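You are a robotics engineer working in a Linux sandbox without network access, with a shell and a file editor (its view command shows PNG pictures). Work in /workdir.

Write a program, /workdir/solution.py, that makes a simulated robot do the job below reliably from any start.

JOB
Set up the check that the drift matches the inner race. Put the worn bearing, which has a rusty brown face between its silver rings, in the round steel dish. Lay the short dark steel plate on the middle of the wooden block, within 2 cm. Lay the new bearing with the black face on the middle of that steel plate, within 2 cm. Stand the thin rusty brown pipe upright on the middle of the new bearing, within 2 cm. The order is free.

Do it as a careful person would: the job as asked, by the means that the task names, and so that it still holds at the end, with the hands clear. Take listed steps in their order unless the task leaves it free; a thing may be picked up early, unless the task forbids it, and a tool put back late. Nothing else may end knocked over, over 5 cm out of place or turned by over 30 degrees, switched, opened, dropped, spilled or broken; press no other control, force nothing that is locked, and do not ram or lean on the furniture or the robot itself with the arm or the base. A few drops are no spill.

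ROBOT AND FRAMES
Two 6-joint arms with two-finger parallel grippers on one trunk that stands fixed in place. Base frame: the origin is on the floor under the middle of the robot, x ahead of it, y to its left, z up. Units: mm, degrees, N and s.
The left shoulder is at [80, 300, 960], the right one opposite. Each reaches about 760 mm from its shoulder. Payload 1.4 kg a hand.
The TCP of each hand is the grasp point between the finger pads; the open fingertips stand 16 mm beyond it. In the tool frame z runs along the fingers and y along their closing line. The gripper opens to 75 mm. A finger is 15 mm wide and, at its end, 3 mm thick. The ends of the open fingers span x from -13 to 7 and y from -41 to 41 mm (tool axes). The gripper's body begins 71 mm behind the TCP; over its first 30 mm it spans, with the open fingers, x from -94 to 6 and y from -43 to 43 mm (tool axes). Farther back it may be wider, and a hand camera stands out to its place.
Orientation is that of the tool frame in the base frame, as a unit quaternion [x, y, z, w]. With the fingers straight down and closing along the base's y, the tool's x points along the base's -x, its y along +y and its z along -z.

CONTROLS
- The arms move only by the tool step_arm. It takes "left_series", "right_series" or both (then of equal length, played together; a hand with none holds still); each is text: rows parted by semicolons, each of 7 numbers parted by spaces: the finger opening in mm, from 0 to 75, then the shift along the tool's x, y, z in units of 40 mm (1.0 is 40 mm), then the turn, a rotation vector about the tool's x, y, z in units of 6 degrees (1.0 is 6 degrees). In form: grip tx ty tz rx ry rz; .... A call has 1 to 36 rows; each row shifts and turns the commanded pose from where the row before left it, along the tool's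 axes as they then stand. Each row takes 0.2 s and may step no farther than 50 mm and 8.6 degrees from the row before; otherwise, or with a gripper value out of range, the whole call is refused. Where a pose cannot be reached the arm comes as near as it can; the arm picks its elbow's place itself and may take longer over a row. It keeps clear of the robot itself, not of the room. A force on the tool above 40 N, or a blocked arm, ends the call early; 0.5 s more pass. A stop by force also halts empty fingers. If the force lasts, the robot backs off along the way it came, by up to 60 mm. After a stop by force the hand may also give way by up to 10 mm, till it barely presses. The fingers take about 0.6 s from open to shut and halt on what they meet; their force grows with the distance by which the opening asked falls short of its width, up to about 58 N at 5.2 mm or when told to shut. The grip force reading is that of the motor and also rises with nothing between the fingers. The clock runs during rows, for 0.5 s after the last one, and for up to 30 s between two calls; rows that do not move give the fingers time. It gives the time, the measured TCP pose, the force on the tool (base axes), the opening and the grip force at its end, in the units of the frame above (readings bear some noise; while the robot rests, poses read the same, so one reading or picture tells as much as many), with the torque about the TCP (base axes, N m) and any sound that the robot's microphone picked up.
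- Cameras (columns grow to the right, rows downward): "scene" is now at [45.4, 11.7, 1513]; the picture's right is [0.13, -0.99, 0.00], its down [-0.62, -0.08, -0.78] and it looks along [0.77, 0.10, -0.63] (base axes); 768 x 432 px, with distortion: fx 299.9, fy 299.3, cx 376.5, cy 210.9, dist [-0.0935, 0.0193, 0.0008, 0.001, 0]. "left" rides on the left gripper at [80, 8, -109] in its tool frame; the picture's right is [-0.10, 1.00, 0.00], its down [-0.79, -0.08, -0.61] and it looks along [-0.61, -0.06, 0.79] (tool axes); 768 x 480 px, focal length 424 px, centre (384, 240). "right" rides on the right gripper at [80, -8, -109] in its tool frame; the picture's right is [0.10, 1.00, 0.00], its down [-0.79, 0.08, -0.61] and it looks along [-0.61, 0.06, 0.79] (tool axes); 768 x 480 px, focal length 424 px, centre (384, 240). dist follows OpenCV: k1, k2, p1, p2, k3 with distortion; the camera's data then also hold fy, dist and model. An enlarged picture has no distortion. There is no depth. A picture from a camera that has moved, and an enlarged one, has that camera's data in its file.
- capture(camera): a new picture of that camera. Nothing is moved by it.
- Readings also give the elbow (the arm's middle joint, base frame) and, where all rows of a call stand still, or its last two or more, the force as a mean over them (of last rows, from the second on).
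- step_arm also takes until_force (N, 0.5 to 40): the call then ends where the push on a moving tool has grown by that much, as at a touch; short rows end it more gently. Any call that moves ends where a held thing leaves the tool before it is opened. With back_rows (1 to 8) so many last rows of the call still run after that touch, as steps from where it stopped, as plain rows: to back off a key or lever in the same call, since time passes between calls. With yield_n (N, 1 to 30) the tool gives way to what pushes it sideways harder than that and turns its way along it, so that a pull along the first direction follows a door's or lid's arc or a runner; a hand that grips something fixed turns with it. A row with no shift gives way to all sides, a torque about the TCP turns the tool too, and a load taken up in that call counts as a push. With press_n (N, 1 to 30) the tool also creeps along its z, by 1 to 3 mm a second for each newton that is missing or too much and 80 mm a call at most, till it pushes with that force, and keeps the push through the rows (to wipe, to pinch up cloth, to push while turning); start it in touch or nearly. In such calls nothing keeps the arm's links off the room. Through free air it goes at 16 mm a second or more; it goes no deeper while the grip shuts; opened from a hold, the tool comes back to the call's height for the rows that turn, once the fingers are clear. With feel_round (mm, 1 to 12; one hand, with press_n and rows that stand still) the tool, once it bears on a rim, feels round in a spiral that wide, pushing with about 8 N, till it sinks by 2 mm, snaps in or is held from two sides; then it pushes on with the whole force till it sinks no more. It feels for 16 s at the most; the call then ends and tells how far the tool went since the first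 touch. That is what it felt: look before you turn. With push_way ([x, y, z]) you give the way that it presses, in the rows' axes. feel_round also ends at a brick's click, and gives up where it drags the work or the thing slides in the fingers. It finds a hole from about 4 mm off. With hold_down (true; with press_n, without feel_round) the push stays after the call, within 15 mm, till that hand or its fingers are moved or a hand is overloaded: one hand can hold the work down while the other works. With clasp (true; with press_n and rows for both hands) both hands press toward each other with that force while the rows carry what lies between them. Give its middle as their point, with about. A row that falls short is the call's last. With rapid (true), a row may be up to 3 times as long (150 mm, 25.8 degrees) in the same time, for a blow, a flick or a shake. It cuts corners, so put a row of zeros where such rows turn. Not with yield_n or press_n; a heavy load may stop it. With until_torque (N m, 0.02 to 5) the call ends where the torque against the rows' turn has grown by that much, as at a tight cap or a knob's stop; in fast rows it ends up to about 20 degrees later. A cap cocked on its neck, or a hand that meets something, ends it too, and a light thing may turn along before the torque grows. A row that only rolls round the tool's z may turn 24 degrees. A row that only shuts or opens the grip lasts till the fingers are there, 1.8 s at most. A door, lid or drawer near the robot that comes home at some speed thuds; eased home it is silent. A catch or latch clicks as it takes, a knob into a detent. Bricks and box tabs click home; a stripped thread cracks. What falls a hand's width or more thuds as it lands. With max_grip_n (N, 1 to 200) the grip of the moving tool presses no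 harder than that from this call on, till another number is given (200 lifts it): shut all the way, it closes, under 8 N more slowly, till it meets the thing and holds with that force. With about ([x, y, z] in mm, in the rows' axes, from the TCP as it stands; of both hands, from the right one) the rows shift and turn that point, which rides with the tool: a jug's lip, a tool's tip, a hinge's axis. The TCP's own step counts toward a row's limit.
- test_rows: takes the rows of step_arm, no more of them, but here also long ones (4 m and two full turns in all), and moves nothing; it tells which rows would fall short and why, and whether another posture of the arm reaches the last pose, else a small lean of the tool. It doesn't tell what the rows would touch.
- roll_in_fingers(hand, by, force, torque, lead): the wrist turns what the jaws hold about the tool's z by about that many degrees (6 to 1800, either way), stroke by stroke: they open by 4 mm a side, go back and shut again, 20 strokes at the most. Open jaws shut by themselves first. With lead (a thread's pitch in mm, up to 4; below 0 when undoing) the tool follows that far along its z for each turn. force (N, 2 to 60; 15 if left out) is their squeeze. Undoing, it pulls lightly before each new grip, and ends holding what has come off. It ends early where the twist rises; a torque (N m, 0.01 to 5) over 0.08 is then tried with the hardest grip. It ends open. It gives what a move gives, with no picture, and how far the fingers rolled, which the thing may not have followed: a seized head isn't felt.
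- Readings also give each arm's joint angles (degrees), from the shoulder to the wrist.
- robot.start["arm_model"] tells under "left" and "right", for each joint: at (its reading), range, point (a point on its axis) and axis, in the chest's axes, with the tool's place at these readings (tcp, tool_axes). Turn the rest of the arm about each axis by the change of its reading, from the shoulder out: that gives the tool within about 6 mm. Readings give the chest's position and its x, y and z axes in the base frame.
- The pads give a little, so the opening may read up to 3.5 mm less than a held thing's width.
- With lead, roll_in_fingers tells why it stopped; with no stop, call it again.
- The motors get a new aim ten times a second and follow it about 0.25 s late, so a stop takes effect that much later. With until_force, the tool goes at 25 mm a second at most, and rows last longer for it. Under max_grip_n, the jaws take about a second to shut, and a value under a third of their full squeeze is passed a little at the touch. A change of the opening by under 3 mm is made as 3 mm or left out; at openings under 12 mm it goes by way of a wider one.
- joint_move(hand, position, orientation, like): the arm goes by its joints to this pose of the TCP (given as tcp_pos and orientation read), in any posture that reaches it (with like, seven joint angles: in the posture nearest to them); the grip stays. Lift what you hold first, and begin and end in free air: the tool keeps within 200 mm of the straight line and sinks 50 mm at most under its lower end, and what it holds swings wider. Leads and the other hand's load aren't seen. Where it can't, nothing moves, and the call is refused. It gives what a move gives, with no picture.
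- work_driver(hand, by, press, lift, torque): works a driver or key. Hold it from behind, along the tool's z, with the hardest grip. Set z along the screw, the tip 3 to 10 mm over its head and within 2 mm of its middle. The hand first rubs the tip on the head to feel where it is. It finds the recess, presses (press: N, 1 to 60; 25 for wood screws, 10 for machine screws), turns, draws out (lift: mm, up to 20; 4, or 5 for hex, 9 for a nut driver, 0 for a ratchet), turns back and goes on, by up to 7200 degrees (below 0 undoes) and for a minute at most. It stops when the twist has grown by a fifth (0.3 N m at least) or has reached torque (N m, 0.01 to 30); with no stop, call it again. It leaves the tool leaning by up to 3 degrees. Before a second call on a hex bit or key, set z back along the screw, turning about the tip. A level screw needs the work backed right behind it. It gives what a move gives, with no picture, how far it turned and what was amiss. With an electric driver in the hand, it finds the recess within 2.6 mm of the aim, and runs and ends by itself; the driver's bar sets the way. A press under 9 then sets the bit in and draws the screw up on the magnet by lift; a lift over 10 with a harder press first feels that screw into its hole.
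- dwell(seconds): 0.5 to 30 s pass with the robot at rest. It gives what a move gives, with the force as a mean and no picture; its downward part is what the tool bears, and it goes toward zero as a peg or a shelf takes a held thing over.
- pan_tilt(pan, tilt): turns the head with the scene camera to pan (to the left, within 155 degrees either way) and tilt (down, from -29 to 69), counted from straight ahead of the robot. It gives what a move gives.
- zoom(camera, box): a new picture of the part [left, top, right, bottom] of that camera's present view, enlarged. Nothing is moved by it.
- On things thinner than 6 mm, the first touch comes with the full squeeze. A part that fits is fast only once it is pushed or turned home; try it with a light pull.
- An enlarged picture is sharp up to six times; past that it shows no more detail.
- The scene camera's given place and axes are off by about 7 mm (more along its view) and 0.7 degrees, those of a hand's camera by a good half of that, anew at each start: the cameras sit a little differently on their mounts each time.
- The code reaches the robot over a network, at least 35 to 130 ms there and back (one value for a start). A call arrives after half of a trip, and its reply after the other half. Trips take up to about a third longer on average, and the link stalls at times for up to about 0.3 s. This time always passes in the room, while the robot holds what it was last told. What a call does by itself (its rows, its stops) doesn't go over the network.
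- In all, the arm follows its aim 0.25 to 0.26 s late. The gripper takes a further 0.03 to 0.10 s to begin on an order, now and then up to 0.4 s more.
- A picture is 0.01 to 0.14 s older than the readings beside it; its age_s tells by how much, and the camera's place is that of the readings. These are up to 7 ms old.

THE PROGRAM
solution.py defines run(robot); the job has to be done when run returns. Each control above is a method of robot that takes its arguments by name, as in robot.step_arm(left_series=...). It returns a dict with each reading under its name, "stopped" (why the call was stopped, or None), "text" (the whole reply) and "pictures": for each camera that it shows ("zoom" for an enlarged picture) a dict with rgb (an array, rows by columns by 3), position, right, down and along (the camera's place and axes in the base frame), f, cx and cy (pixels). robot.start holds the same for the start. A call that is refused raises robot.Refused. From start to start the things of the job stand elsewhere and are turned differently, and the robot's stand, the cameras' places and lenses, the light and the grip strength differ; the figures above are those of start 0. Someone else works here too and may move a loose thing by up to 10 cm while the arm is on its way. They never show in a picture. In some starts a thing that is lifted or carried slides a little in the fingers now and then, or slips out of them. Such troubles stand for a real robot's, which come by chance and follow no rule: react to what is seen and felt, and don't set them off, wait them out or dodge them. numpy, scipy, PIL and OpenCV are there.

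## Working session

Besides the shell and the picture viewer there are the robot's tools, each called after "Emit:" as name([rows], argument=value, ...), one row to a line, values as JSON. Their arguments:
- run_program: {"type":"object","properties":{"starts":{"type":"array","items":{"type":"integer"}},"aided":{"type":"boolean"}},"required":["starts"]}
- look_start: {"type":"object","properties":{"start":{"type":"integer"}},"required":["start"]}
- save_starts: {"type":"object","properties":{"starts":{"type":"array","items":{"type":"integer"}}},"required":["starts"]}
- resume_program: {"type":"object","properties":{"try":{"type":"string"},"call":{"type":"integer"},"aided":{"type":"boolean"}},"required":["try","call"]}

Start 0 reads:
clock: 0.0
left_tcp_pos: [393.3, 302.7, 890.6]
left_orientation: [0.0, 1.0, 0.003, -0.008]
left_contact_force: [0.0, -0.1, 0.3]
left_wrist_torque: [0.01, 0.02, 0.01]
left_finger_gap: 75.1
left_finger_force: 0.1
left_joint angles: [-0.3, 26.5, 0.0, 92.4, 62.0, 90.3, -0.2]
left_elbow: [198.2, 301.0, 1196.1]
right_tcp_pos: [397.8, -301.8, 884.4]
right_orientation: [0.0, 1.0, 0.0, 0.002]
right_contact_force: [0.3, 0.5, -0.3]
right_wrist_torque: [0.01, 0.01, 0.0]
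right_finger_gap: 75.1
right_finger_force: 0.1
right_joint angles: [-0.3, 26.8, 0.0, 93.2, 59.8, 90.0, -0.3]
right_elbow: [199.1, -300.9, 1195.9]
chest position: [-0.1, -0.3, 960.0]
chest axes: [[1.0, 0.0, 0.0], [0.0, 1.0, 0.0], [0.0, 0.0, 1.0]]
head pan, tilt: [7.3, 38.8]
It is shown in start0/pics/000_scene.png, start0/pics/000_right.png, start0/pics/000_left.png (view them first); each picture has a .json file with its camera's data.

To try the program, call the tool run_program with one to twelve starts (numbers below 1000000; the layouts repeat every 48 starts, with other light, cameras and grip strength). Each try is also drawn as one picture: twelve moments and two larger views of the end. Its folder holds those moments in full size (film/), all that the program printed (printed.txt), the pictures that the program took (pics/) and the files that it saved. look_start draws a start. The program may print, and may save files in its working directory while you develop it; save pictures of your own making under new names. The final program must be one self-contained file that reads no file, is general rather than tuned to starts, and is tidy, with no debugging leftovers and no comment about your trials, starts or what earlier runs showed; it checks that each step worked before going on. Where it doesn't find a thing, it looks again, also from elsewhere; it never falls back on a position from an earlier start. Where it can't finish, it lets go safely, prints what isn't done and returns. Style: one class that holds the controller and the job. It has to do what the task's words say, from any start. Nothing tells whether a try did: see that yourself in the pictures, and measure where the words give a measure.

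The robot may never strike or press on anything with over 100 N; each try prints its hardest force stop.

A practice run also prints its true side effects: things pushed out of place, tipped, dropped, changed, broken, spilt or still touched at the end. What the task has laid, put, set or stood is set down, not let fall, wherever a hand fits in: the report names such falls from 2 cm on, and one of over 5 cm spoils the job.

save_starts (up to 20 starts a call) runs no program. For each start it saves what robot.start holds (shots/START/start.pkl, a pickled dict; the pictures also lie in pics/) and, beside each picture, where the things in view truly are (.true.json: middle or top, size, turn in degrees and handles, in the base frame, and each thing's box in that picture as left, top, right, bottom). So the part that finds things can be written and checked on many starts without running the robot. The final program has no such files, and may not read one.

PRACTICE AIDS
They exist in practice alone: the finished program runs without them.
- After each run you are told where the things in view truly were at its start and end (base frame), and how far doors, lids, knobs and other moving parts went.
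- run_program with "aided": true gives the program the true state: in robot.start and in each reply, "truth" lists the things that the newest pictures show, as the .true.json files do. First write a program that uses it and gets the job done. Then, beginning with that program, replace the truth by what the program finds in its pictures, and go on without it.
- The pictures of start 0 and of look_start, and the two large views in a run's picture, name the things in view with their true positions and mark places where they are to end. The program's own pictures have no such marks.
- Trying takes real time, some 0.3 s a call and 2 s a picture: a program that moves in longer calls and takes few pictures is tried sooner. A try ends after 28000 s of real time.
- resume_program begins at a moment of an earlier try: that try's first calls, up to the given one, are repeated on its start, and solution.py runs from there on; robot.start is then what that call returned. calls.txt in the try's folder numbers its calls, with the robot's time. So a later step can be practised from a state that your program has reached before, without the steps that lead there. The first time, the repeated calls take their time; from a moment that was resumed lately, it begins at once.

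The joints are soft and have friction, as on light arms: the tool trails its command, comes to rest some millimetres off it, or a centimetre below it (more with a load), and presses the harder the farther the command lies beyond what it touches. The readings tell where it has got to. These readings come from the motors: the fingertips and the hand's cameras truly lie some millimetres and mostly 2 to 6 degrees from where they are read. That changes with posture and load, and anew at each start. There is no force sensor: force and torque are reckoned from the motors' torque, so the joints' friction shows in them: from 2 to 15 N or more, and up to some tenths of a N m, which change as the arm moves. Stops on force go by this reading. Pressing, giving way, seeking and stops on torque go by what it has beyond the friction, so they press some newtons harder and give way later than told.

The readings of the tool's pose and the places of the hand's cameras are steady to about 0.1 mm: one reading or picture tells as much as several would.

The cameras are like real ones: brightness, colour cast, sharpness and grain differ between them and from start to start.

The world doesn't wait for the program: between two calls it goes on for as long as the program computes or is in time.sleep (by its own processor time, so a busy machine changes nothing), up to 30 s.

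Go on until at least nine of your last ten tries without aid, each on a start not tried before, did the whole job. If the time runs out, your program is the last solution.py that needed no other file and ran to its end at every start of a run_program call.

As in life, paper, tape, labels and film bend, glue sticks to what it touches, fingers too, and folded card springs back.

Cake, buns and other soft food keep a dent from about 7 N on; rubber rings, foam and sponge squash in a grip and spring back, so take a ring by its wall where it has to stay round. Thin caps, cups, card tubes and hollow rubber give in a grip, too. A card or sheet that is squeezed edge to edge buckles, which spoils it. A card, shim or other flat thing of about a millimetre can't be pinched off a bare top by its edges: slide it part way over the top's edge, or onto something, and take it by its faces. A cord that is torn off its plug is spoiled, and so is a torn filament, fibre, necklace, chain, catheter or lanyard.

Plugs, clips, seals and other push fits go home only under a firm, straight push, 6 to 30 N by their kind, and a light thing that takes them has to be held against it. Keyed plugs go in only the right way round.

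```bash
cd /workdir && ls -laR . | head -50 && cat start0/pics/*.json; nproc; free -g; python3 -c "import cv2, scipy, numpy; print(cv2.__version__, scipy.__version__, numpy.__version__)"
```

```text
.:
total 16
drwxr-xr-x  4 agent agent 4096 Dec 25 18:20 .
drwxr-xr-x 22 root  root  4096 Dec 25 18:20 ..
drwxr-xr-x  2 agent agent 4096 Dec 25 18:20 pics
drwxr-xr-x  3 agent agent 4096 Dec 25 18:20 start0

./pics:
total 8
drwxr-xr-x 2 agent agent 4096 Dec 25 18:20 .
drwxr-xr-x 4 agent agent 4096 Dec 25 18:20 ..

./start0:
total 12
drwxr-xr-x 3 agent agent 4096 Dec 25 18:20 .
drwxr-xr-x 4 agent agent 4096 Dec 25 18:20 ..
drwxr-xr-x 2 agent agent 4096 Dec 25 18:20 pics

./start0/pics:
total 1324
drwxr-xr-x 2 agent agent   4096 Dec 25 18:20 .
drwxr-xr-x 3 agent agent   4096 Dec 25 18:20 ..
-rw-r--r-- 1 agent agent    197 Jan  1  1970 000_left.json
-rw-r--r-- 1 agent agent 408833 Jan  1  1970 000_left.png
-rw-r--r-- 1 agent agent    195 Jan  1  1970 000_right.json
-rw-r--r-- 1 agent agent 399448 Jan  1  1970 000_right.png
-rw-r--r-- 1 agent agent    271 Jan  1  1970 000_scene.json
-rw-r--r-- 1 agent agent 523670 Jan  1  1970 000_scene.png
{"position": [314.7, 310.5, 1002.0], "right": [0.0981, 0.9952, 0.0049], "down": [0.7956, -0.0815, 0.6005], "along": [0.5979, -0.0549, -0.7997], "f": 424.2, "cx": 384.0, "cy": 240.0, "age_s": 0.056}{"position": [317.5, -309.0, 992.8], "right": [-0.0963, 0.9953, 0.0004], "down": [0.784, 0.0756, 0.6161], "along": [0.6131, 0.0596, -0.7877], "f": 424.2, "cx": 384.0, "cy": 240.0, "age_s": 0.026}{"position": [45.4, 11.7, 1513.0], "right": [0.1275, -0.9918, 0.0], "down": [-0.6212, -0.0799, -0.7796], "along": [0.7732, 0.0994, -0.6263], "f": 299.9, "cx": 376.5, "cy": 210.9, "fy": 299.3, "dist": [-0.0935, 0.0193, 0.0008, 0.001, 0], "model": "radial", "age_s":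 0.047}2
               total        used        free      shared  buff/cache   available
Mem:               3           0           3           0           0           3
Swap:              0           0           0
4.12.0 1.16.1 2.3.5
```

View /workdir/start0/pics/000_scene.png

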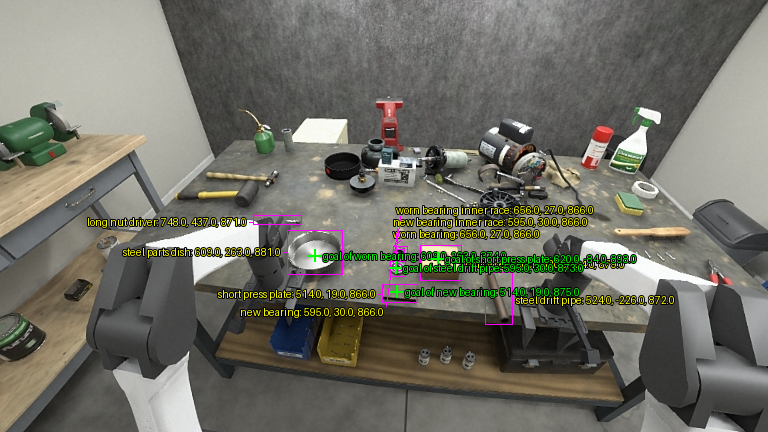

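View /workdir/start0/pics/000_right.png

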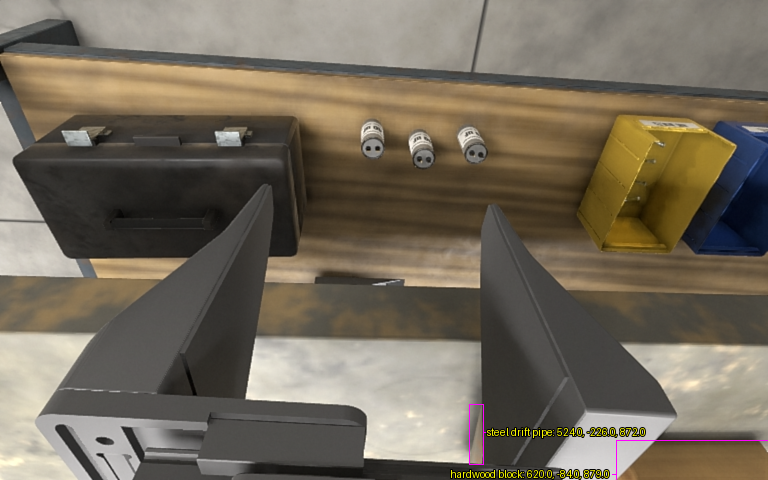

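View /workdir/start0/pics/000_left.png

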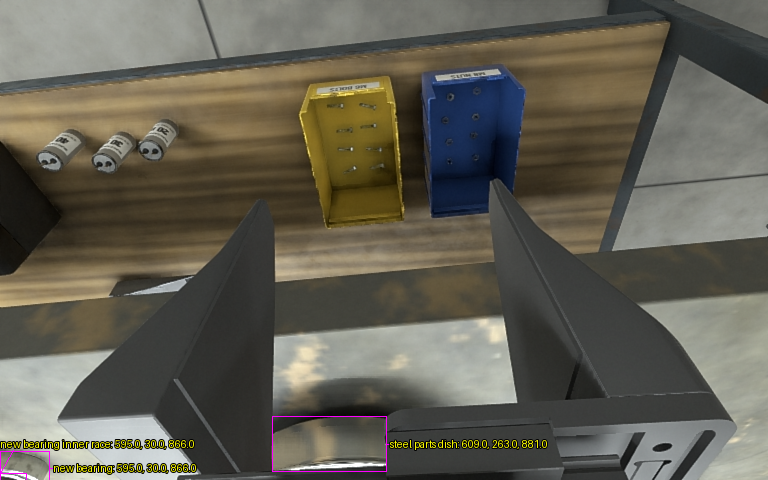

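Emit:
save_starts(starts=[0,1,2,3,4,5,6,7,8,9,10,11,12,13,14,15,16,17,18,19])

```text
shots/0: start.pkl, pics/000_scene.true.json, pics/000_right.true.json, pics/000_left.true.json
shots/1: start.pkl, pics/000_scene.true.json, pics/000_right.true.json, pics/000_left.true.json
shots/2: start.pkl, pics/000_scene.true.json, pics/000_right.true.json, pics/000_left.true.json
shots/3: start.pkl, pics/000_scene.true.json, pics/000_right.true.json, pics/000_left.true.json
shots/4: start.pkl, pics/000_scene.true.json, pics/000_right.true.json, pics/000_left.true.json
shots/5: start.pkl, pics/000_scene.true.json, pics/000_right.true.json, pics/000_left.true.json
shots/6: start.pkl, pics/000_scene.true.json, pics/000_right.true.json, pics/000_left.true.json
shots/7: start.pkl, pics/000_scene.true.json, pics/000_right.true.json, pics/000_left.true.json
shots/8: start.pkl, pics/000_scene.true.json, pics/000_right.true.json, pics/000_left.true.json
shots/9: start.pkl, pics/000_scene.true.json, pics/000_right.true.json, pics/000_left.true.json
shots/10: start.pkl, pics/000_scene.true.json, pics/000_right.true.json, pics/000_left.true.json
shots/11: start.pkl, pics/000_scene.true.json, pics/000_right.true.json, pics/000_left.true.json
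shots/12: start.pkl, pics/000_scene.true.json, pics/000_right.true.json, pics/000_left.true.json
shots/13: start.pkl, pics/000_scene.true.json, pics/000_right.true.json, pics/000_left.true.json
shots/14: start.pkl, pics/000_scene.true.json, pics/000_right.true.json, pics/000_left.true.json
shots/15: start.pkl, pics/000_scene.true.json, pics/000_right.true.json, pics/000_left.true.json
shots/16: start.pkl, pics/000_scene.true.json, pics/000_right.true.json, pics/000_left.true.json
shots/17: start.pkl, pics/000_scene.true.json, pics/000_right.true.json, pics/000_left.true.json
shots/18: start.pkl, pics/000_scene.true.json, pics/000_right.true.json, pics/000_left.true.json
shots/19: start.pkl, pics/000_scene.true.json, pics/000_right.true.json, pics/000_left.true.json
```

Emit:
look_start(start=1)

```text
clock: 0.0
left_tcp_pos: [397.4, 302.2, 885.3]
left_orientation: [0.0, 1.0, 0.001, 0.001]
left_contact_force: [-0.8, 0.5, -0.2]
left_wrist_torque: [-0.02, 0.01, 0.02]
left_finger_gap: 75.0
left_finger_force: 0.0
left_joint angles: [-0.3, 26.7, 0.0, 93.2, 59.9, 90.1, -0.3]
left_elbow: [199.1, 300.9, 1196.0]
right_tcp_pos: [397.6, -303.0, 884.1]
right_orientation: [-0.001, 1.0, -0.004, 0.001]
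right_contact_force: [-0.1, -0.4, -0.7]
right_wrist_torque: [-0.02, -0.03, 0.0]
right_finger_gap: 75.0
right_finger_force: 0.1
right_joint angles: [-0.2, 26.8, 0.0, 93.2, 59.8, 90.4, -0.3]
right_elbow: [199.0, -301.3, 1195.9]
chest position: [-0.1, 0.2, 959.9]
chest axes: [[1.0, 0.0, 0.0], [0.0, 1.0, 0.0], [0.0, 0.0, 1.0]]
head pan, tilt: [-0.6, 54.2]
pictures: runs/002_start1/pics/000_scene.png, runs/002_start1/pics/000_right.png, runs/002_start1/pics/000_left.png
```

Emit:
save_starts(starts=[20,21,22,23,24,25,26,27,28,29,30,31,32,33,34,35,36,37,38,39])

```text
shots/20: start.pkl, pics/000_scene.true.json, pics/000_right.true.json, pics/000_left.true.json
shots/21: start.pkl, pics/000_scene.true.json, pics/000_right.true.json, pics/000_left.true.json
shots/22: start.pkl, pics/000_scene.true.json, pics/000_right.true.json, pics/000_left.true.json
shots/23: start.pkl, pics/000_scene.true.json, pics/000_right.true.json, pics/000_left.true.json
shots/24: start.pkl, pics/000_scene.true.json, pics/000_right.true.json, pics/000_left.true.json
shots/25: start.pkl, pics/000_scene.true.json, pics/000_right.true.json, pics/000_left.true.json
shots/26: start.pkl, pics/000_scene.true.json, pics/000_right.true.json, pics/000_left.true.json
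shots/27: start.pkl, pics/000_scene.true.json, pics/000_right.true.json, pics/000_left.true.json
shots/28: start.pkl, pics/000_scene.true.json, pics/000_right.true.json, pics/000_left.true.json
shots/29: start.pkl, pics/000_scene.true.json, pics/000_right.true.json, pics/000_left.true.json
shots/30: start.pkl, pics/000_scene.true.json, pics/000_right.true.json, pics/000_left.true.json
shots/31: start.pkl, pics/000_scene.true.json, pics/000_right.true.json, pics/000_left.true.json
shots/32: start.pkl, pics/000_scene.true.json, pics/000_right.true.json, pics/000_left.true.json
shots/33: start.pkl, pics/000_scene.true.json, pics/000_right.true.json, pics/000_left.true.json
shots/34: start.pkl, pics/000_scene.true.json, pics/000_right.true.json, pics/000_left.true.json
shots/35: start.pkl, pics/000_scene.true.json, pics/000_right.true.json, pics/000_left.true.json
shots/36: start.pkl, pics/000_scene.true.json, pics/000_right.true.json, pics/000_left.true.json
shots/37: start.pkl, pics/000_scene.true.json, pics/000_right.true.json, pics/000_left.true.json
shots/38: start.pkl, pics/000_scene.true.json, pics/000_right.true.json, pics/000_left.true.json
shots/39: start.pkl, pics/000_scene.true.json, pics/000_right.true.json, pics/000_left.true.json
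```

```bash
cd /workdir && ls shots/0 shots/0/pics; cat shots/0/pics/000_scene.true.json; echo; python3 -c "
import pickle
d=pickle.load(open('shots/0/start.pkl','rb'))
for k,v in d.items():
    if k=='pictures':
        for c,p in v.items(): print(c,{a:(b if a!='rgb' else b.shape) for a,b in p.items()})
    else: print(k,':',v)
"
```

```text
shots/0:
pics
start.pkl

shots/0/pics:
000_left.json
000_left.png
000_left.true.json
000_right.json
000_right.png
000_right.true.json
000_scene.json
000_scene.png
000_scene.true.json
{"time_s": 0.0, "things": [{"name": "worn bearing", "centre": [656.0, 27.0, 866.0], "size": [40.0, 40.0, 12.0], "yaw": -128.0, "tilt": 0, "foot_top_z": [860.0, 872.0], "box": [393, 246, 407, 259]}, {"name": "dish", "top": [609.0, 263.0, 874.0], "size": [94.0, 94.0], "yaw": 113.0}, {"name": "short press plate", "centre": [514.0, 19.0, 866.0], "size": [85.0, 38.0, 12.0], "yaw": -90.0, "tilt": 0, "foot_top_z": [860.0, 872.0], "box": [382, 284, 417, 302]}, {"name": "hardwood block", "top": [620.0, -84.0, 898.0], "size": [90.0, 80.0], "yaw": -90.0}, {"name": "new bearing", "centre": [595.0, 30.0, 866.0], "size": [40.0, 40.0, 12.0], "yaw": -179.0, "tilt": 0, "foot_top_z": [860.0, 872.0], "box": [390, 261, 405, 276]}, {"name": "steel drift pipe", "centre": [524.0, -226.0, 872.0], "size": [28.0, 28.0, 135.0], "yaw": -85.0, "tilt": 90, "foot_top_z": [856.0, 888.0], "box": [485, 272, 512, 324]}, {"name": "steel parts dish", "centre": [609.0, 263.0, 881.0], "size": [150.0, 146.0, 42.0], "yaw": 113.0, "tilt": 0, "foot_top_z": [860.0, 902.0], "box": [287, 230, 342, 274]}, {"name": "hardwood block", "centre": [620.0, -84.0, 879.0], "size": [100.0, 90.0, 38.0], "yaw": -90.0, "tilt": 0, "foot_top_z": [860.0, 898.0], "box": [420, 245, 461, 280]}, {"name": "new bearing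 inner race", "centre": [595.0, 30.0, 866.0], "moves": "turns", "axis": [0.0, 0.0, 1.0], "pivot": [595.0, 30.0, 866.0], "now": 0.0, "shut_open": [0.0, 360.0], "box": [393, 264, 401, 270]}, {"name": "worn bearing inner race", "centre": [656.0, 27.0, 866.0], "moves": "turns", "axis": [0.0, 0.0, 1.0], "pivot": [656.0, 27.0, 866.0], "now": 0.0, "shut_open": [0.0, 360.0], "box": [396, 249, 404, 254]}, {"name": "long nut driver", "centre": [748.0, 437.0, 871.0], "size": [166.0, 26.0, 22.0], "yaw": -90.0, "tilt": 0, "foot_top_z": [860.0, 882.0], "box": [253, 215, 301, 224]}]}
stopped : None
text : clock: 0.0
left_tcp_pos: [393.3, 302.7, 890.6]
left_orientation: [0.0, 1.0, 0.003, -0.008]
left_contact_force: [0.0, -0.1, 0.3]
left_wrist_torque: [0.01, 0.02, 0.01]
left_finger_gap: 75.1
left_finger_force: 0.1
left_joint angles: [-0.3, 26.5, 0.0, 92.4, 62.0, 90.3, -0.2]
left_elbow: [198.2, 301.0, 1196.1]
right_tcp_pos: [397.8, -301.8, 884.4]
right_orientation: [0.0, 1.0, 0.0, 0.002]
right_contact_force: [0.3, 0.5, -0.3]
right_wrist_torque: [0.01, 0.01, 0.0]
right_finger_gap: 75.1
right_finger_force: 0.1
right_joint angles: [-0.3, 26.8, 0.0, 93.2, 59.8, 90.0, -0.3]
right_elbow: [199.1, -300.9, 1195.9]
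chest position: [-0.1, -0.3, 960.0]
chest axes: [[1.0, 0.0, 0.0], [0.0, 1.0, 0.0], [0.0, 0.0, 1.0]]
head pan, tilt: [7.3, 38.8]
clock : 0.0
left_tcp_pos : [393.3, 302.7, 890.6]
left_orientation : [0.0, 1.0, 0.003, -0.008]
left_contact_force : [0.0, -0.1, 0.3]
left_wrist_torque : [0.01, 0.02, 0.01]
left_finger_gap : 75.1
left_finger_force : 0.1
left_joint angles : [-0.3, 26.5, 0.0, 92.4, 62.0, 90.3, -0.2]
left_elbow : [198.2, 301.0, 1196.1]
right_tcp_pos : [397.8, -301.8, 884.4]
right_orientation : [0.0, 1.0, 0.0, 0.002]
right_contact_force : [0.3, 0.5, -0.3]
right_wrist_torque : [0.01, 0.01, 0.0]
right_finger_gap : 75.1
right_finger_force : 0.1
right_joint angles : [-0.3, 26.8, 0.0, 93.2, 59.8, 90.0, -0.3]
right_elbow : [199.1, -300.9, 1195.9]
chest position : [-0.1, -0.3, 960.0]
chest axes : [[1.0, 0.0, 0.0], [0.0, 1.0, 0.0], [0.0, 0.0, 1.0]]
head pan, tilt : [7.3, 38.8]
scene {'position': array([  45.4,   11.7, 1513. ]), 'right': array([ 0.1275, -0.9918,  0.    ]), 'down': array([-0.6212, -0.0799, -0.7796]), 'along': array([ 0.7732,  0.0994, -0.6263]), 'f': 299.9, 'cx': 376.5, 'cy': 210.9, 'fy': 299.3, 'dist': array([-0.0935,  0.0193,  0.0008,  0.001 ,  0.    ]), 'model': 'radial', 'age_s': 0.047, 'rgb': (432, 768, 3)}
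right {'position': array([ 317.5, -309. ,  992.8]), 'right': array([-9.630e-02,  9.953e-01,  4.000e-04]), 'down': array([0.784 , 0.0756, 0.6161]), 'along': array([ 0.6131,  0.0596, -0.7877]), 'f': 424.2, 'cx': 384.0, 'cy': 240.0, 'age_s': 0.026, 'rgb': (480, 768, 3)}
left {'position': array([ 314.7,  310.5, 1002. ]), 'right': array([0.0981, 0.9952, 0.0049]), 'down': array([ 0.7956, -0.0815,  0.6005]), 'along': array([ 0.5979, -0.0549, -0.7997]), 'f': 424.2, 'cx': 384.0, 'cy': 240.0, 'age_s': 0.056, 'rgb': (480, 768, 3)}
arm_model : {'left': {'at': [-0.25, 26.49, 0.0, 92.45, 62.0, 90.35, -0.2], 'range': [[-148.0, 173.0], [-88.0, 118.0], [0.0, 0.0], [2.0, 175.0], [-88.0, 88.0], [2.0, 178.0], [-118.0, 118.0]], 'point': [[60.0, 300.0, -40.9], [80.0, 300.1, 0.0], [80.0, 300.1, 0.0], [197.8, 300.6, 236.3], [441.2, 301.7, 170.2], [479.5, 301.8, 95.6], [439.4, 301.9, 60.9]], 'axis': [[0.0, 0.0, -1.0], [-0.0044, 1.0, 0.0], [0.0, 0.0, 0.0], [-0.0044, 1.0, 0.0], [-0.0044, 1.0, 0.0], [0.9999, 0.0044, -0.0165], [0.0165, -0.006, 0.9998]], 'slides': [False, False, False, False, False, False, False], 'tcp': [393.2, 302.6, -69.3], 'tool_axes': [[-0.9999, -0.0009, 0.0165], [-0.0008, 1.0, 0.006], [-0.0165, 0.006, -0.9998]]}, 'right': {'at': [-0.26, 26.82, 0.0, 93.25, 59.77, 89.97, -0.27], 'range': [[-148.0, 173.0], [-88.0, 118.0], [0.0, 0.0], [2.0, 175.0], [-88.0, 88.0], [2.0, 178.0], [-118.0, 118.0]], 'point': [[60.0, -300.0, -40.9], [80.0, -300.1, 0.0], [80.0, -300.1, 0.0], [199.1, -300.6, 235.6], [441.2, -301.7, 164.8], [480.9, -301.9, 90.9], [441.5, -301.7, 55.5]], 'axis': [[0.0, 0.0, 1.0], [0.0046, 1.0, 0.0], [0.0, 0.0, 0.0], [0.0046, 1.0, 0.0], [0.0046, 1.0, 0.0], [-1.0, 0.0046, -0.0027], [0.0027, 0.0006, -1.0]], 'slides': [False, False, False, False, False, False, False], 'tcp': [397.9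, -301.7, -75.7], 'tool_axes': [[-1.0, -0.0002, -0.0027], [-0.0002, 1.0, 0.0006], [0.0027, 0.0006, -1.0]]}}
```

View /workdir/runs/002_start1/pics/000_scene.png

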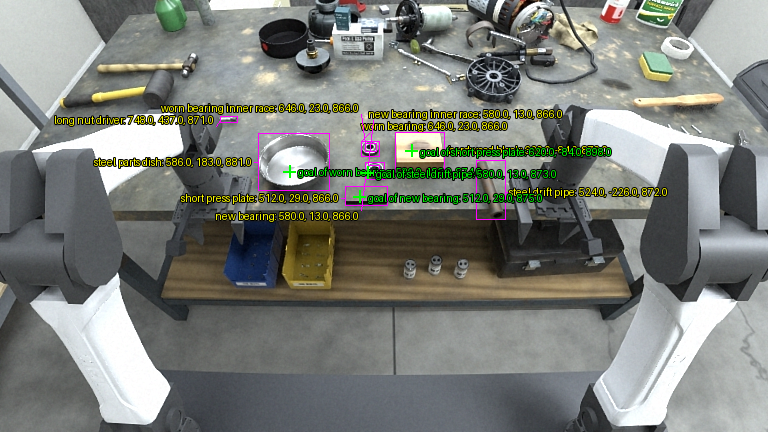

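Emit:
save_starts(starts=[40,41,42,43,44,45,46,47,48,49])

```text
shots/40: start.pkl, pics/000_scene.true.json, pics/000_right.true.json, pics/000_left.true.json
shots/41: start.pkl, pics/000_scene.true.json, pics/000_right.true.json, pics/000_left.true.json
shots/42: start.pkl, pics/000_scene.true.json, pics/000_right.true.json, pics/000_left.true.json
shots/43: start.pkl, pics/000_scene.true.json, pics/000_right.true.json, pics/000_left.true.json
shots/44: start.pkl, pics/000_scene.true.json, pics/000_right.true.json, pics/000_left.true.json
shots/45: start.pkl, pics/000_scene.true.json, pics/000_right.true.json, pics/000_left.true.json
shots/46: start.pkl, pics/000_scene.true.json, pics/000_right.true.json, pics/000_left.true.json
shots/47: start.pkl, pics/000_scene.true.json, pics/000_right.true.json, pics/000_left.true.json
shots/48: start.pkl, pics/000_scene.true.json, pics/000_right.true.json, pics/000_left.true.json
shots/49: start.pkl, pics/000_scene.true.json, pics/000_right.true.json, pics/000_left.true.json
```

```bash
cd /workdir && cat > tab.py <<'E'
import json,pickle,glob
for s in range(50):
    try: t=json.load(open(f'shots/{s}/pics/000_scene.true.json'))['things']
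    except Exception as e: continue
    d=pickle.load(open(f'shots/{s}/start.pkl','rb'))
    o=f'{s:2d} '
    for n in ['worn bearing','new bearing','short press plate','hardwood block','steel drift pipe','steel parts dish']:
        x=[a for a in t if a['name']==n and 'centre' in a]
        if x: a=x[0]; o+='%s(%4d,%4d,%3d y%4d) '%(n.split()[-1][:2],*a['centre'],a['yaw'])
        else: o+=' --- '
    p=d['pictures']['scene']
    print(o,d['head pan, tilt'],int(p['f']),[a['name'] for a in t if a['name'] not in ('worn bearing','new bearing','short press plate','hardwood block','steel drift pipe','steel parts dish','dish','new bearing inner race','worn bearing inner race')], d['chest position'])
E
python3 tab.py
```

```text
 0 be( 656,  27,866 y-128) be( 595,  30,866 y-179) pl( 514,  19,866 y -90) bl( 620, -84,879 y -90) pi( 524,-226,872 y -85) di( 609, 263,881 y 113)  [7.3, 38.8] 299 ['long nut driver'] [-0.1, -0.3, 960.0]
 1 be( 646,  23,866 y-179) be( 580,  13,866 y  -2) pl( 512,  29,866 y -90) bl( 620, -84,879 y -90) pi( 524,-226,872 y -85) di( 586, 183,881 y 171)  [-0.6, 54.2] 380 ['long nut driver'] [-0.1, 0.2, 959.9]
 2 be( 604,  85,866 y -65) be( 530,  67,866 y  95) pl( 507,-116,866 y -90) bl( 589, -50,879 y -90) pi( 524,-226,872 y -85) di( 571, 286,881 y  98)  [-5.4, 56.2] 323 ['long nut driver'] [-0.1, 0.0, 960.0]
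 3 be( 636,  65,866 y-112) be( 572,  45,866 y  13) pl( 494, -92,866 y -90) bl( 620, -90,879 y -90) pi( 524,-226,872 y -85) di( 581, 225,881 y -46)  [-10.3, 52.9] 369 ['long nut driver'] [-0.1, -0.0, 960.0]
 4 be( 612,  53,866 y-112) be( 530,  69,866 y -87) pl( 509, -39,866 y -90) bl( 589, -50,879 y -90) pi( 524,-226,872 y -85) di( 573, 188,881 y -83)  [4.8, 57.7] 381 ['long nut driver'] [0.1, -0.1, 960.0]
 5 be( 661,  78,866 y-149) be( 583,  95,866 y 106) pl( 534,-187,866 y -90) bl( 620, -41,879 y -90) pi( 524,-276,872 y -85) di( 617, 282,881 y  51)  [5.1, 38.7] 330 ['long nut driver'] [-0.1, -0.1, 960.1]
 6 be( 699, 203,866 y  59) be( 622, 215,866 y   4) pl( 544,  -1,866 y -90) bl( 670,  75,879 y -90) pi( 574,-176,872 y -85) di( 639, 399,881 y -77)  [-5.2, 53.1] 310 [] [-0.1, 0.1, 960.0]
 7 be( 669, -44,866 y -79) be( 598, -54,866 y 169) pl( 516,-105,866 y -90) bl( 620,-150,879 y -90) pi( 524,-276,872 y -85) di( 604, 131,881 y  49)  [-5.2, 47.5] 373 ['long nut driver'] [0.0, -0.1, 959.9]
 8 be( 624,  56,866 y -19) be( 558,  49,866 y -94) pl( 536,-189,866 y -90) bl( 620, -84,879 y -90) pi( 524,-326,872 y -85) di( 590, 218,881 y  -1)  [1.2, 43.5] 311 ['long nut driver'] [0.1, -0.0, 960.0]
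 9 be( 631,   3,866 y-151) be( 559, -20,866 y -36) pl( 496,-104,866 y -90) bl( 620,-119,879 y -90) pi( 524,-226,872 y -85) di( 600, 220,881 y  92)  [-3.4, 52.1] 360 ['long nut driver'] [-0.0, -0.1, 960.1]
10 be( 650, -16,866 y -90) be( 585, -33,866 y  98) pl( 502, -86,866 y -90) bl( 620,-136,879 y -90) pi( 524,-226,872 y -85) di( 583, 217,881 y -32)  [-4.4, 50.1] 319 ['long nut driver'] [-0.1, 0.0, 959.8]
11 be( 628, 162,866 y   3) be( 554, 153,866 y  39) pl( 529, -30,866 y -90) bl( 620,  40,879 y -90) pi( 524,-176,872 y -85) di( 577, 387,881 y -92)  [-2.4, 39.4] 351 [] [-0.0, 0.1, 960.0]
12 be( 650,  93,866 y -90) be( 565, 110,866 y  -4) pl( 534, -41,866 y -90) bl( 620, -27,879 y -90) pi( 524,-226,872 y -85) di( 584, 294,881 y-179)  [17.5, 53.1] 324 [] [0.2, 0.1, 960.1]
13 be( 637,  -7,866 y -74) be( 553,  -3,866 y  83) pl( 512,-134,866 y -90) bl( 620,-144,879 y -90) pi( 524,-276,872 y -85) di( 570, 143,881 y   0)  [-5.1, 42.4] 402 ['long nut driver'] [0.0, 0.1, 959.8]
14 be( 657,  39,866 y -16) be( 566,  38,866 y 166) pl( 502, -97,866 y -90) bl( 620, -95,879 y -90) pi( 524,-226,872 y -85) di( 614, 216,881 y -95)  [7.8, 56.7] 328 ['long nut driver'] [0.0, 0.1, 960.1]
15 be( 699,  10,866 y  38) be( 609,   3,866 y -23) pl( 551, -74,866 y -90) bl( 644,-100,879 y -90) pi( 574,-276,872 y -85) di( 653, 251,881 y -96)  [9.6, 44.3] 360 ['long nut driver'] [0.0, -0.0, 959.9]
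16 be( 633, 127,866 y  -6) be( 570, 116,866 y -90) pl( 519, 128,866 y -90) bl( 620,  -4,879 y -90) pi( 524,-226,872 y -85) di( 602, 336,881 y-116)  [-0.3, 48.2] 319 ['long nut driver'] [-0.2, -0.1, 960.0]
17 be( 657, 139,866 y  33) be( 570, 139,866 y 100) pl( 527, -44,866 y -90) bl( 620,   1,879 y -90) pi( 524,-226,872 y -85) di( 606, 281,881 y -91)  [7.1, 48.6] 318 ['long nut driver'] [0.0, -0.2, 960.1]
18 be( 562,  54,866 y-110) be( 459,  29,866 y  23) pl( 442,-102,866 y -90) bl( 520, -80,879 y -90) pi( 424,-226,872 y -85) di( 497, 278,881 y-131)  [-0.6, 64.8] 307 ['pump seal plate', 'long nut driver', 'chrome cap nut', 'earth lug'] [0.1, -0.1, 959.8]
19 be( 662,  68,866 y 103) be( 558,  56,866 y 111) pl( 507, -73,866 y -90) bl( 620, -82,879 y -90) pi( 524,-226,872 y -85) di( 595, 274,881 y -22)  [16.7, 55.6] 339 ['long nut driver'] [0.0, -0.1, 959.9]
20 be( 666,  55,866 y-152) be( 589,  35,866 y  75) pl( 505,  44,866 y -90) bl( 620, -78,879 y -90) pi( 524,-326,872 y -85) di( 615, 231,881 y  15)  [-5.0, 43.8] 363 ['long nut driver'] [0.1, -0.1, 960.0]
21 be( 712, 115,866 y -85) be( 603,  94,866 y-149) pl( 585,   8,866 y -90) bl( 670,  -6,879 y -90) pi( 574,-226,872 y -85) di( 651, 295,881 y-122)  [10.1, 56.2] 349 ['long nut driver'] [-0.0, 0.0, 960.1]
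22 be( 687,  32,866 y 134) be( 609,  39,866 y -16) pl( 548, -94,866 y -90) bl( 670, -76,879 y -90) pi( 574,-226,872 y -85) di( 638, 287,881 y  -2)  [11.2, 36.4] 338 ['long nut driver'] [-0.0, 0.1, 960.0]
23 be( 667,  59,866 y  69) be( 575,  59,866 y -17) pl( 517,   7,866 y -90) bl( 620, -75,879 y -90) pi( 524,-226,872 y -85) di( 618, 258,881 y 165)  [2.5, 54.3] 329 ['long nut driver'] [0.1, 0.0, 960.0]
24 be( 642, 120,866 y  57) be( 560, 123,866 y  47) pl( 521,  34,866 y -90) bl( 620,  14,879 y -90) pi( 524,-226,872 y -85) di( 595, 352,881 y-123)  [21.1, 50.8] 378 ['long nut driver'] [0.0, -0.0, 960.0]
25 be( 667,  14,866 y  90) be( 568,  18,866 y 134) pl( 500, -35,866 y -90) bl( 620, -87,879 y -90) pi( 524,-176,872 y -85) di( 613, 204,881 y-110)  [-1.8, 40.8] 363 [] [-0.0, 0.1, 960.0]
26 be( 632,   8,866 y   1) be( 562,  -6,866 y  11) pl( 541,-106,866 y -90) bl( 620,-109,879 y -90) pi( 524,-226,872 y -85) di( 585, 225,881 y  20)  [-9.7, 60.7] 346 ['long nut driver'] [-0.3, 0.1, 959.9]
27 be( 692,  29,866 y  32) be( 620,  34,866 y 157) pl( 545, -55,866 y -90) bl( 670,-109,879 y -90) pi( 574,-226,872 y -85) di( 665, 184,881 y-144)  [9.4, 37.4] 332 ['long nut driver'] [-0.1, -0.3, 959.9]
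28 be( 648, -43,866 y-133) be( 578, -67,866 y  42) pl( 512,-169,866 y -90) bl( 620,-176,879 y -90) pi( 524,-276,872 y -85) di( 596, 124,881 y  72)  [-17.5, 51.4] 363 ['long nut driver'] [0.2, 0.1, 959.8]
29 be( 688,  76,866 y 170) be( 606,  78,866 y 169) pl( 578,-184,866 y -90) bl( 670, -47,879 y -90) pi( 574,-276,872 y -85) di( 650, 324,881 y   9)  [9.7, 57.5] 353 ['long nut driver'] [0.0, -0.0, 960.0]
30 be( 586,  78,866 y 113) be( 495, 101,866 y -59) pl( 464, -67,866 y -90) bl( 561, -50,879 y -90) pi( 424,-226,872 y -85) di( 533, 232,881 y  86)  [-14.8, 53.1] 383 ['long nut driver', 'pump seal plate', 'chrome cap nut', 'earth lug'] [-0.1, 0.1, 959.9]
31 be( 645, -28,866 y-160) be( 578, -16,866 y  27) pl( 506,-147,866 y -90) bl( 620,-128,879 y -90) pi( 524,-226,872 y -85) di( 596, 207,881 y -17)  [-8.3, 43.4] 408 ['long nut driver'] [-0.0, 0.1, 960.0]
32 be( 631, -21,866 y 138) be( 570,  -4,866 y -90) pl( 497, -42,866 y -90) bl( 620,-124,879 y -90) pi( 524,-226,872 y -85) di( 615, 164,881 y  33)  [-10.5, 53.8] 365 ['long nut driver'] [-0.1, -0.0, 960.1]
33 be( 634, 116,866 y-155) be( 566, 137,866 y-139) pl( 511,  30,866 y -90) bl( 620,   1,879 y -90) pi( 524,-226,872 y -85) di( 580, 361,881 y 175)  [4.9, 47.2] 373 [] [0.1, 0.0, 959.8]
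34 be( 662, 108,866 y 169) be( 579, 100,866 y  61) pl( 501, -14,866 y -90) bl( 620,  -9,879 y -90) pi( 524,-226,872 y -85) di( 619, 310,881 y-153)  [15.5, 40.7] 355 ['long nut driver'] [-0.1, 0.2, 960.0]
35 be( 632,  35,866 y -50) be( 562,  51,866 y  11) pl( 539, -82,866 y -90) bl( 620, -79,879 y -90) pi( 524,-176,872 y -85) di( 603, 265,881 y -41)  [-2.6, 43.4] 400 [] [0.1, -0.2, 959.9]
36 be( 644,  22,866 y  11) be( 582,  36,866 y  27) pl( 493, -61,866 y -90) bl( 620, -91,879 y -90) pi( 524,-226,872 y -85) di( 582, 207,881 y 147)  [8.8, 50.3] 395 ['long nut driver'] [0.3, -0.0, 960.0]
37 be( 628,  82,866 y-177) be( 550,  62,866 y 151) pl( 513, -79,866 y -90) bl( 620, -70,879 y -90) pi( 524,-176,872 y -85) di( 597, 260,881 y 122)  [-13.5, 60.9] 315 [] [-0.0, -0.0, 960.0]
38 be( 670,  21,866 y-168) be( 575,  30,866 y -60) pl( 528,-218,866 y -90) bl( 620,-108,879 y -90) pi( 524,-326,872 y -85) di( 605, 271,881 y  82)  [0.4, 48.3] 324 ['long nut driver'] [-0.2, 0.2, 960.0]
39 be( 717, -58,866 y -23) be( 615, -56,866 y -69) pl( 546,-110,866 y -90) bl( 670,-158,879 y -90) pi( 574,-276,872 y -85) di( 655,  77,881 y -83)  [-10.3, 37.1] 353 ['long nut driver'] [-0.2, -0.0, 960.1]
40 be( 624,  13,866 y -77) be( 551,  20,866 y -64) pl( 496, -76,866 y -90) bl( 620, -90,879 y -90) pi( 524,-226,872 y -85) di( 583, 185,881 y  26)  [-2.5, 49.1] 301 ['long nut driver'] [0.1, 0.1, 960.0]
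41 be( 702, -68,866 y  61) be( 607, -60,866 y 171) pl( 572,-197,866 y -90) bl( 670,-173,879 y -90) pi( 574,-276,872 y -85) di( 652, 190,881 y  72)  [8.8, 43.2] 396 ['long nut driver'] [0.0, 0.1, 959.9]
42 be( 632,  89,866 y  34) be( 561,  90,866 y   9) pl( 509, -55,866 y -90) bl( 620, -46,879 y -90) pi( 524,-176,872 y -85) di( 601, 235,881 y-179)  [2.2, 56.8] 394 [] [-0.0, -0.1, 960.0]
43 be( 644, 216,866 y  57) be( 562, 199,866 y-115) pl( 507, -31,866 y -90) bl( 620,  77,879 y -90) pi( 524,-176,872 y -85) di( 581, 341,881 y-177)  [-2.1, 40.6] 387 [] [-0.1, 0.1, 960.1]
44 be( 635,  52,866 y -46) be( 550,  46,866 y -76) pl( 524, -92,866 y -90) bl( 620, -75,879 y -90) pi( 524,-326,872 y -85) di( 589, 256,881 y  62)  [-3.3, 38.4] 305 ['long nut driver'] [-0.1, -0.1, 960.0]
45 be( 641,  94,866 y -59) be( 571,  95,866 y 165) pl( 513,  82,866 y -90) bl( 620, -32,879 y -90) pi( 524,-276,872 y -85) di( 609, 338,881 y -24)  [3.0, 49.8] 310 ['long nut driver'] [-0.1, -0.0, 960.0]
46 be( 691,   4,866 y -52) be( 606,  13,866 y 131) pl( 547,-134,866 y -90) bl( 670,-123,879 y -90) pi( 574,-226,872 y -85) di( 644, 252,881 y -39)  [13.0, 42.0] 365 ['long nut driver'] [-0.0, 0.0, 959.9]
47 be( 638, -44,866 y-135) be( 570, -52,866 y -90) pl( 524,-137,866 y -90) bl( 620,-172,879 y -90) pi( 524,-276,872 y -85) di( 571,  93,881 y   1)  [-25.5, 49.0] 392 ['long nut driver'] [0.0, -0.1, 960.0]
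48 be( 656,  27,866 y-128) be( 595,  30,866 y-179) pl( 514,  19,866 y -90) bl( 620, -84,879 y -90) pi( 524,-226,872 y -85) di( 609, 263,881 y 113)  [-0.1, 52.7] 350 ['long nut driver'] [-0.1, -0.0, 960.0]
49 be( 646,  23,866 y-179) be( 580,  13,866 y  -2) pl( 512,  29,866 y -90) bl( 620, -84,879 y -90) pi( 524,-226,872 y -85) di( 586, 183,881 y 171)  [16.3, 51.0] 351 ['long nut driver'] [-0.1, -0.1, 959.9]
```

```bash
cd /workdir && mkdir -p v && python3 -c "
from PIL import Image
ims=[Image.open(f'shots/{s}/pics/000_scene.png').convert('RGB') for s in (0,2,6,18,28,30)]
W=Image.new('RGB',(768*2,432*3))
for i,m in enumerate(ims): W.paste(m,((i%2)*768,(i//2)*432))
W.save('v/a.png')
"
cat > solution.py <<'E'
import numpy as np
def run(robot):
    r=robot.pan_tilt(pan=0,tilt=48)
    print(r['text']); print(list(r['pictures']))
    p=r['pictures'].get('scene') or robot.capture(camera='scene')['pictures']['scene']
    for box in ([230,130,530,300],[320,170,450,243],[420,180,550,253],[250,170,380,243]):
        z=robot.zoom(camera='scene',box=box)
        print(z['text']); print({k:(v if k!='rgb' else v.shape) for k,v in z['pictures']['zoom'].items()})
    print(z.keys())
    r=robot.step_arm(left_series='75 0 0 -1 0 0 0;75 0 0 -1 0 0 0;75 0 0 -1 0 0 0;75 0 0 -1 0 0 0', right_series='75 0 0 -1 0 0 0;75 0 0 -1 0 0 0;75 0 0 -1 0 0 0;75 0 0 -1 0 0 0')
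    print(r['text']); print(list(r['pictures'])); print(r.keys())
    print(r.get('truth'))
E
```

```text
(no output)
```

View /workdir/v/a.png

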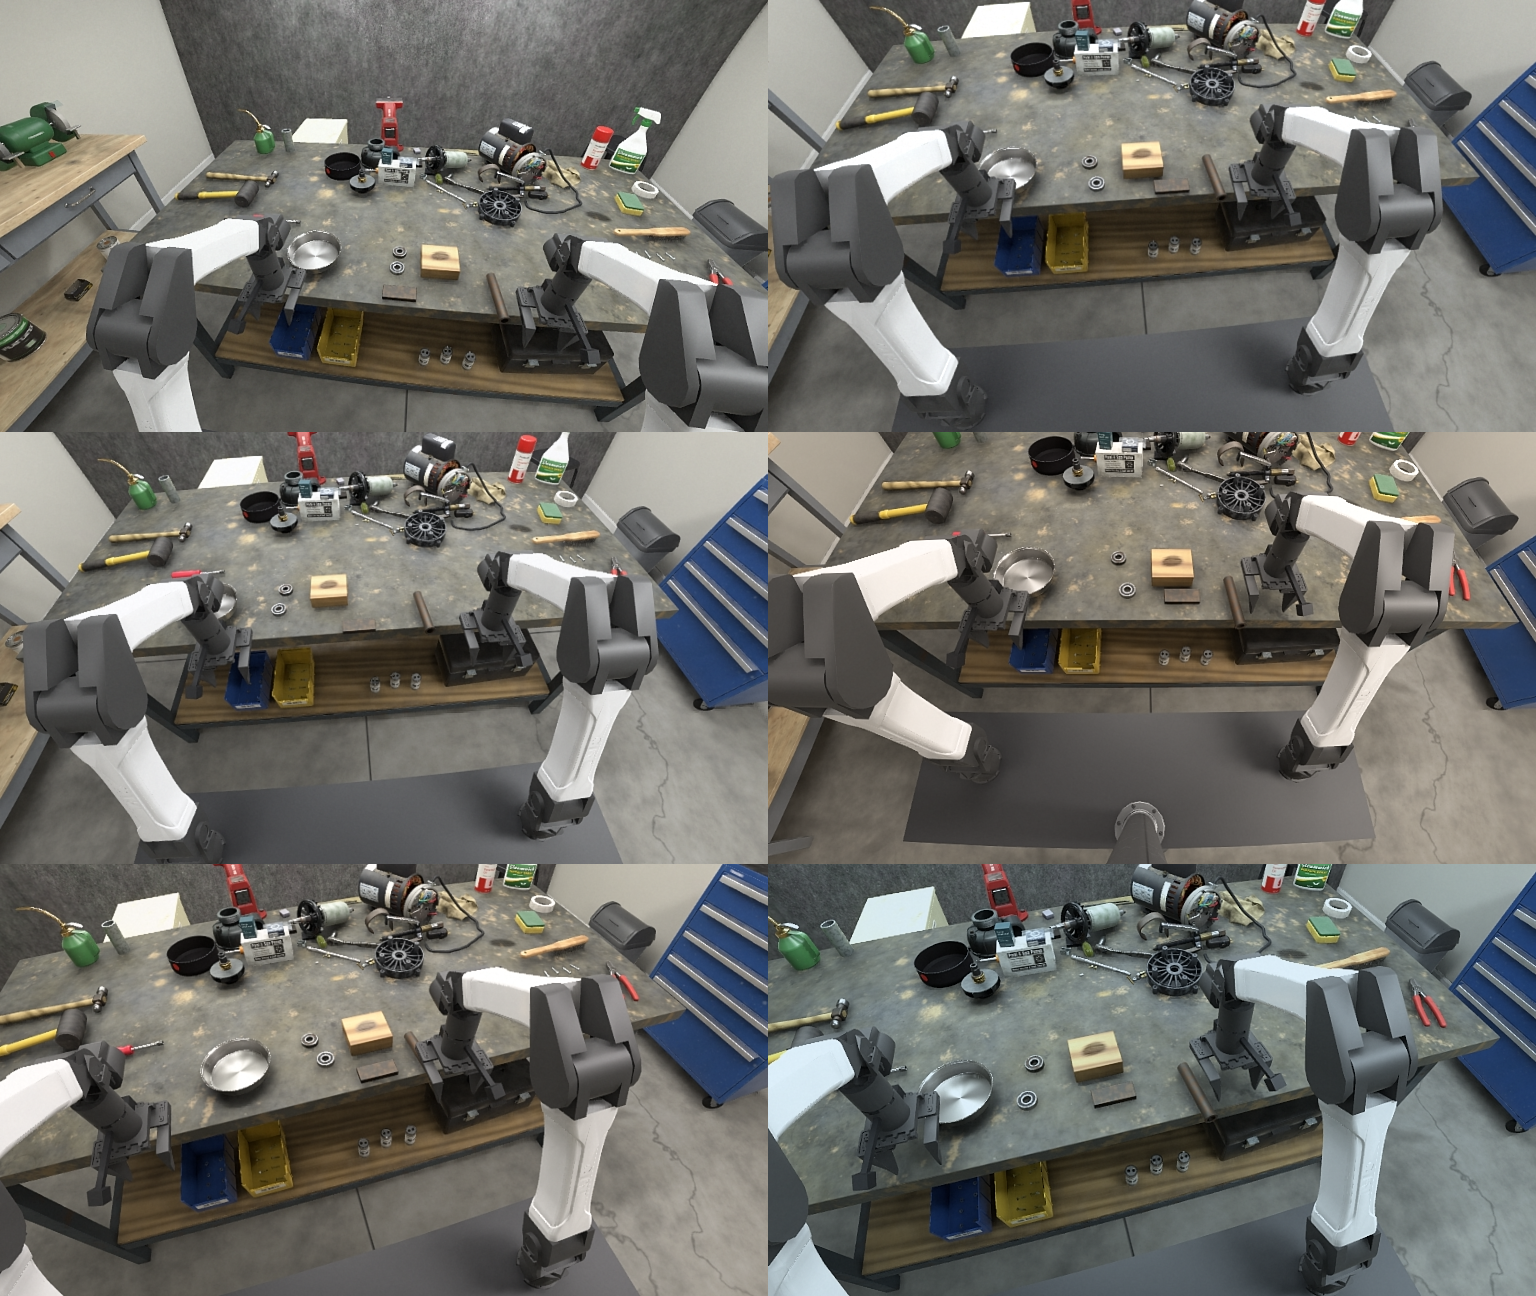

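Emit:
run_program(starts=[0], aided=true)

```text
start 0: the program ran to its end; ended at 3 s after 7 calls; force stops 0; side effects: none; picture: runs/005_start0/film.png
truly, at the start (base frame, mm): worn bearing middle [656.0, 27.0, 866.0], turned -128.0 degrees; dish top [609.0, 263.0, 874.0], turned 113.0 degrees; short press plate middle [514.0, 19.0, 866.0], turned -90.0 degrees; hardwood block top [620.0, -84.0, 898.0], turned -90.0 degrees; new bearing middle [595.0, 30.0, 866.0], turned -179.0 degrees; steel drift pipe middle [524.0, -226.0, 872.0], turned -85.0 degrees; steel parts dish middle [609.0, 263.0, 881.0], turned 113.0 degrees; hardwood block middle [620.0, -84.0, 879.0], turned -90.0 degrees; new bearing inner race middle [595.0, 30.0, 866.0], turned to 0.0 degrees (shut 0.0, open 360.0); worn bearing inner race middle [656.0, 27.0, 866.0], turned to 0.0 degrees (shut 0.0, open 360.0); long nut driver middle [748.0, 437.0, 871.0], turned -90.0 degrees
truly, at the end (base frame, mm): worn bearing middle [656.0, 27.0, 866.0], turned -128.0 degrees; dish top [609.0, 263.0, 874.0], turned 113.0 degrees; short press plate middle [514.0, 19.0, 866.0], turned -90.0 degrees; hardwood block top [620.0, -84.0, 898.0], turned -90.0 degrees; new bearing middle [595.0, 30.0, 866.0], turned -179.0 degrees; steel drift pipe middle [524.0, -226.0, 872.0], turned -85.0 degrees; steel parts dish middle [609.0, 263.0, 881.0], turned 113.0 degrees; hardwood block middle [620.0, -84.0, 879.0], turned -90.0 degrees; new bearing inner race middle [595.0, 30.0, 866.0], turned to 0.0 degrees (shut 0.0, open 360.0); worn bearing inner race middle [656.0, 27.0, 866.0], turned to 0.0 degrees (shut 0.0, open 360.0); long nut driver middle [748.0, 437.0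, 871.0], turned -90.0 degrees
truly, parts that move: new bearing inner race turns from 0 (shut) to 360 (open) degrees: 0 at the start, 0 to 0 on the way, 0 at the end; worn bearing inner race turns from 0 (shut) to 360 (open) degrees: 0 at the start, 0 to 0 on the way, 0 at the end
ort by 33.0 mm and 0.0 degrees)
left joints allow a turn about the tool's z of: [120.0, -120.0]
right joints allow a turn about the tool's z of: [120.0, -120.0]
chest position: [-0.1, -0.3, 960.0]
chest axes: [[1.0, 0.0, 0.0], [0.0, 1.0, 0.0], [0.0, 0.0, 1.0]]
head pan, tilt: [0.1, 47.9]
[]
dict_keys(['stopped', 'text', 'clock', 'left_tcp_pos', 'left_orientation', 'left_contact_force', 'left_wrist_torque', 'left_finger_gap', 'left_finger_force', 'left_joint angles', 'left_elbow', 'left hand out of reach, approached as far as the arm can', 'right_tcp_pos', 'right_orientation', 'right_contact_force', 'right_wrist_torque', 'right_finger_gap', 'right_finger_force', 'right_joint angles', 'right_elbow', 'right hand out of reach, approached as far as the arm can', "left joints allow a turn about the tool's z of", "right joints allow a turn about the tool's z of", 'chest position', 'chest axes', 'head pan, tilt', 'truth', 'pictures'])
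[{'name': 'worn bearing', 'centre': [656.0, 27.0, 866.0], 'size': [40.0, 40.0, 12.0], 'yaw': -128.0, 'tilt': 0, 'foot_top_z': [860.0, 872.0]}, {'name': 'dish', 'top': [609.0, 263.0, 874.0], 'size': [94.0, 94.0], 'yaw': 113.0}, {'name': 'short press plate', 'centre': [514.0, 19.0, 866.0], 'size': [85.0, 38.0, 12.0], 'yaw': -90.0, 'tilt': 0, 'foot_top_z': [860.0, 872.0]}, {'name': 'hardwood block', 'top': [620.0, -84.0, 898.0], 'size': [90.0, 80.0], 'yaw': -90.0}, {'name': 'new bearing', 'centre': [595.0, 30.0, 866.0], 'size': [40.0, 40.0, 12.0], 'yaw': -179.0, 'tilt': 0, 'foot_top_z': [860.0, 872.0]}, {'name': 'steel drift pipe', 'centre': [524.0, -226.0, 872.0], 'size': [28.0, 28.0, 135.0], 'yaw': -85.0, 'tilt': 90, 'foot_top_z': [856.0, 888.0]}, {'name': 'steel parts dish', 'centre': [609.0, 263.0, 881.0], 'size': [150.0, 146.0, 42.0], 'yaw': 113.0, 'tilt': 0, 'foot_top_z': [860.0, 902.0]}, {'name': 'hardwood block', 'centre': [620.0, -84.0, 879.0], 'size': [100.0, 90.0, 38.0], 'yaw': -90.0, 'tilt': 0, 'foot_top_z': [860.0, 898.0]}, {'name': 'new bearing inner race', 'centre': [595.0, 30.0, 866.0], 'moves': 'turns', 'axis': [0.0, 0.0, 1.0], 'pivot': [595.0, 30.0, 866.0], 'now': 0.0, 'shut_open': [0.0, 360.0]}, {'name': 'worn bearing inner race', 'centre': [656.0, 27.0, 866.0], 'moves': 'turns', 'axis': [0.0, 0.0, 1.0], 'pivot': [656.0, 27.0, 866.0], 'now': 0.0, 'shut_open': [0.0, 360.0]}, {'name': 'long nut driver', 'centre': [748.0, 437.0, 871.0], 'size': [166.0, 26.0, 22.0], 'yaw': -90.0, 'tilt': 0, 'foot_top_z': [860.0, 882.0]}]
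```

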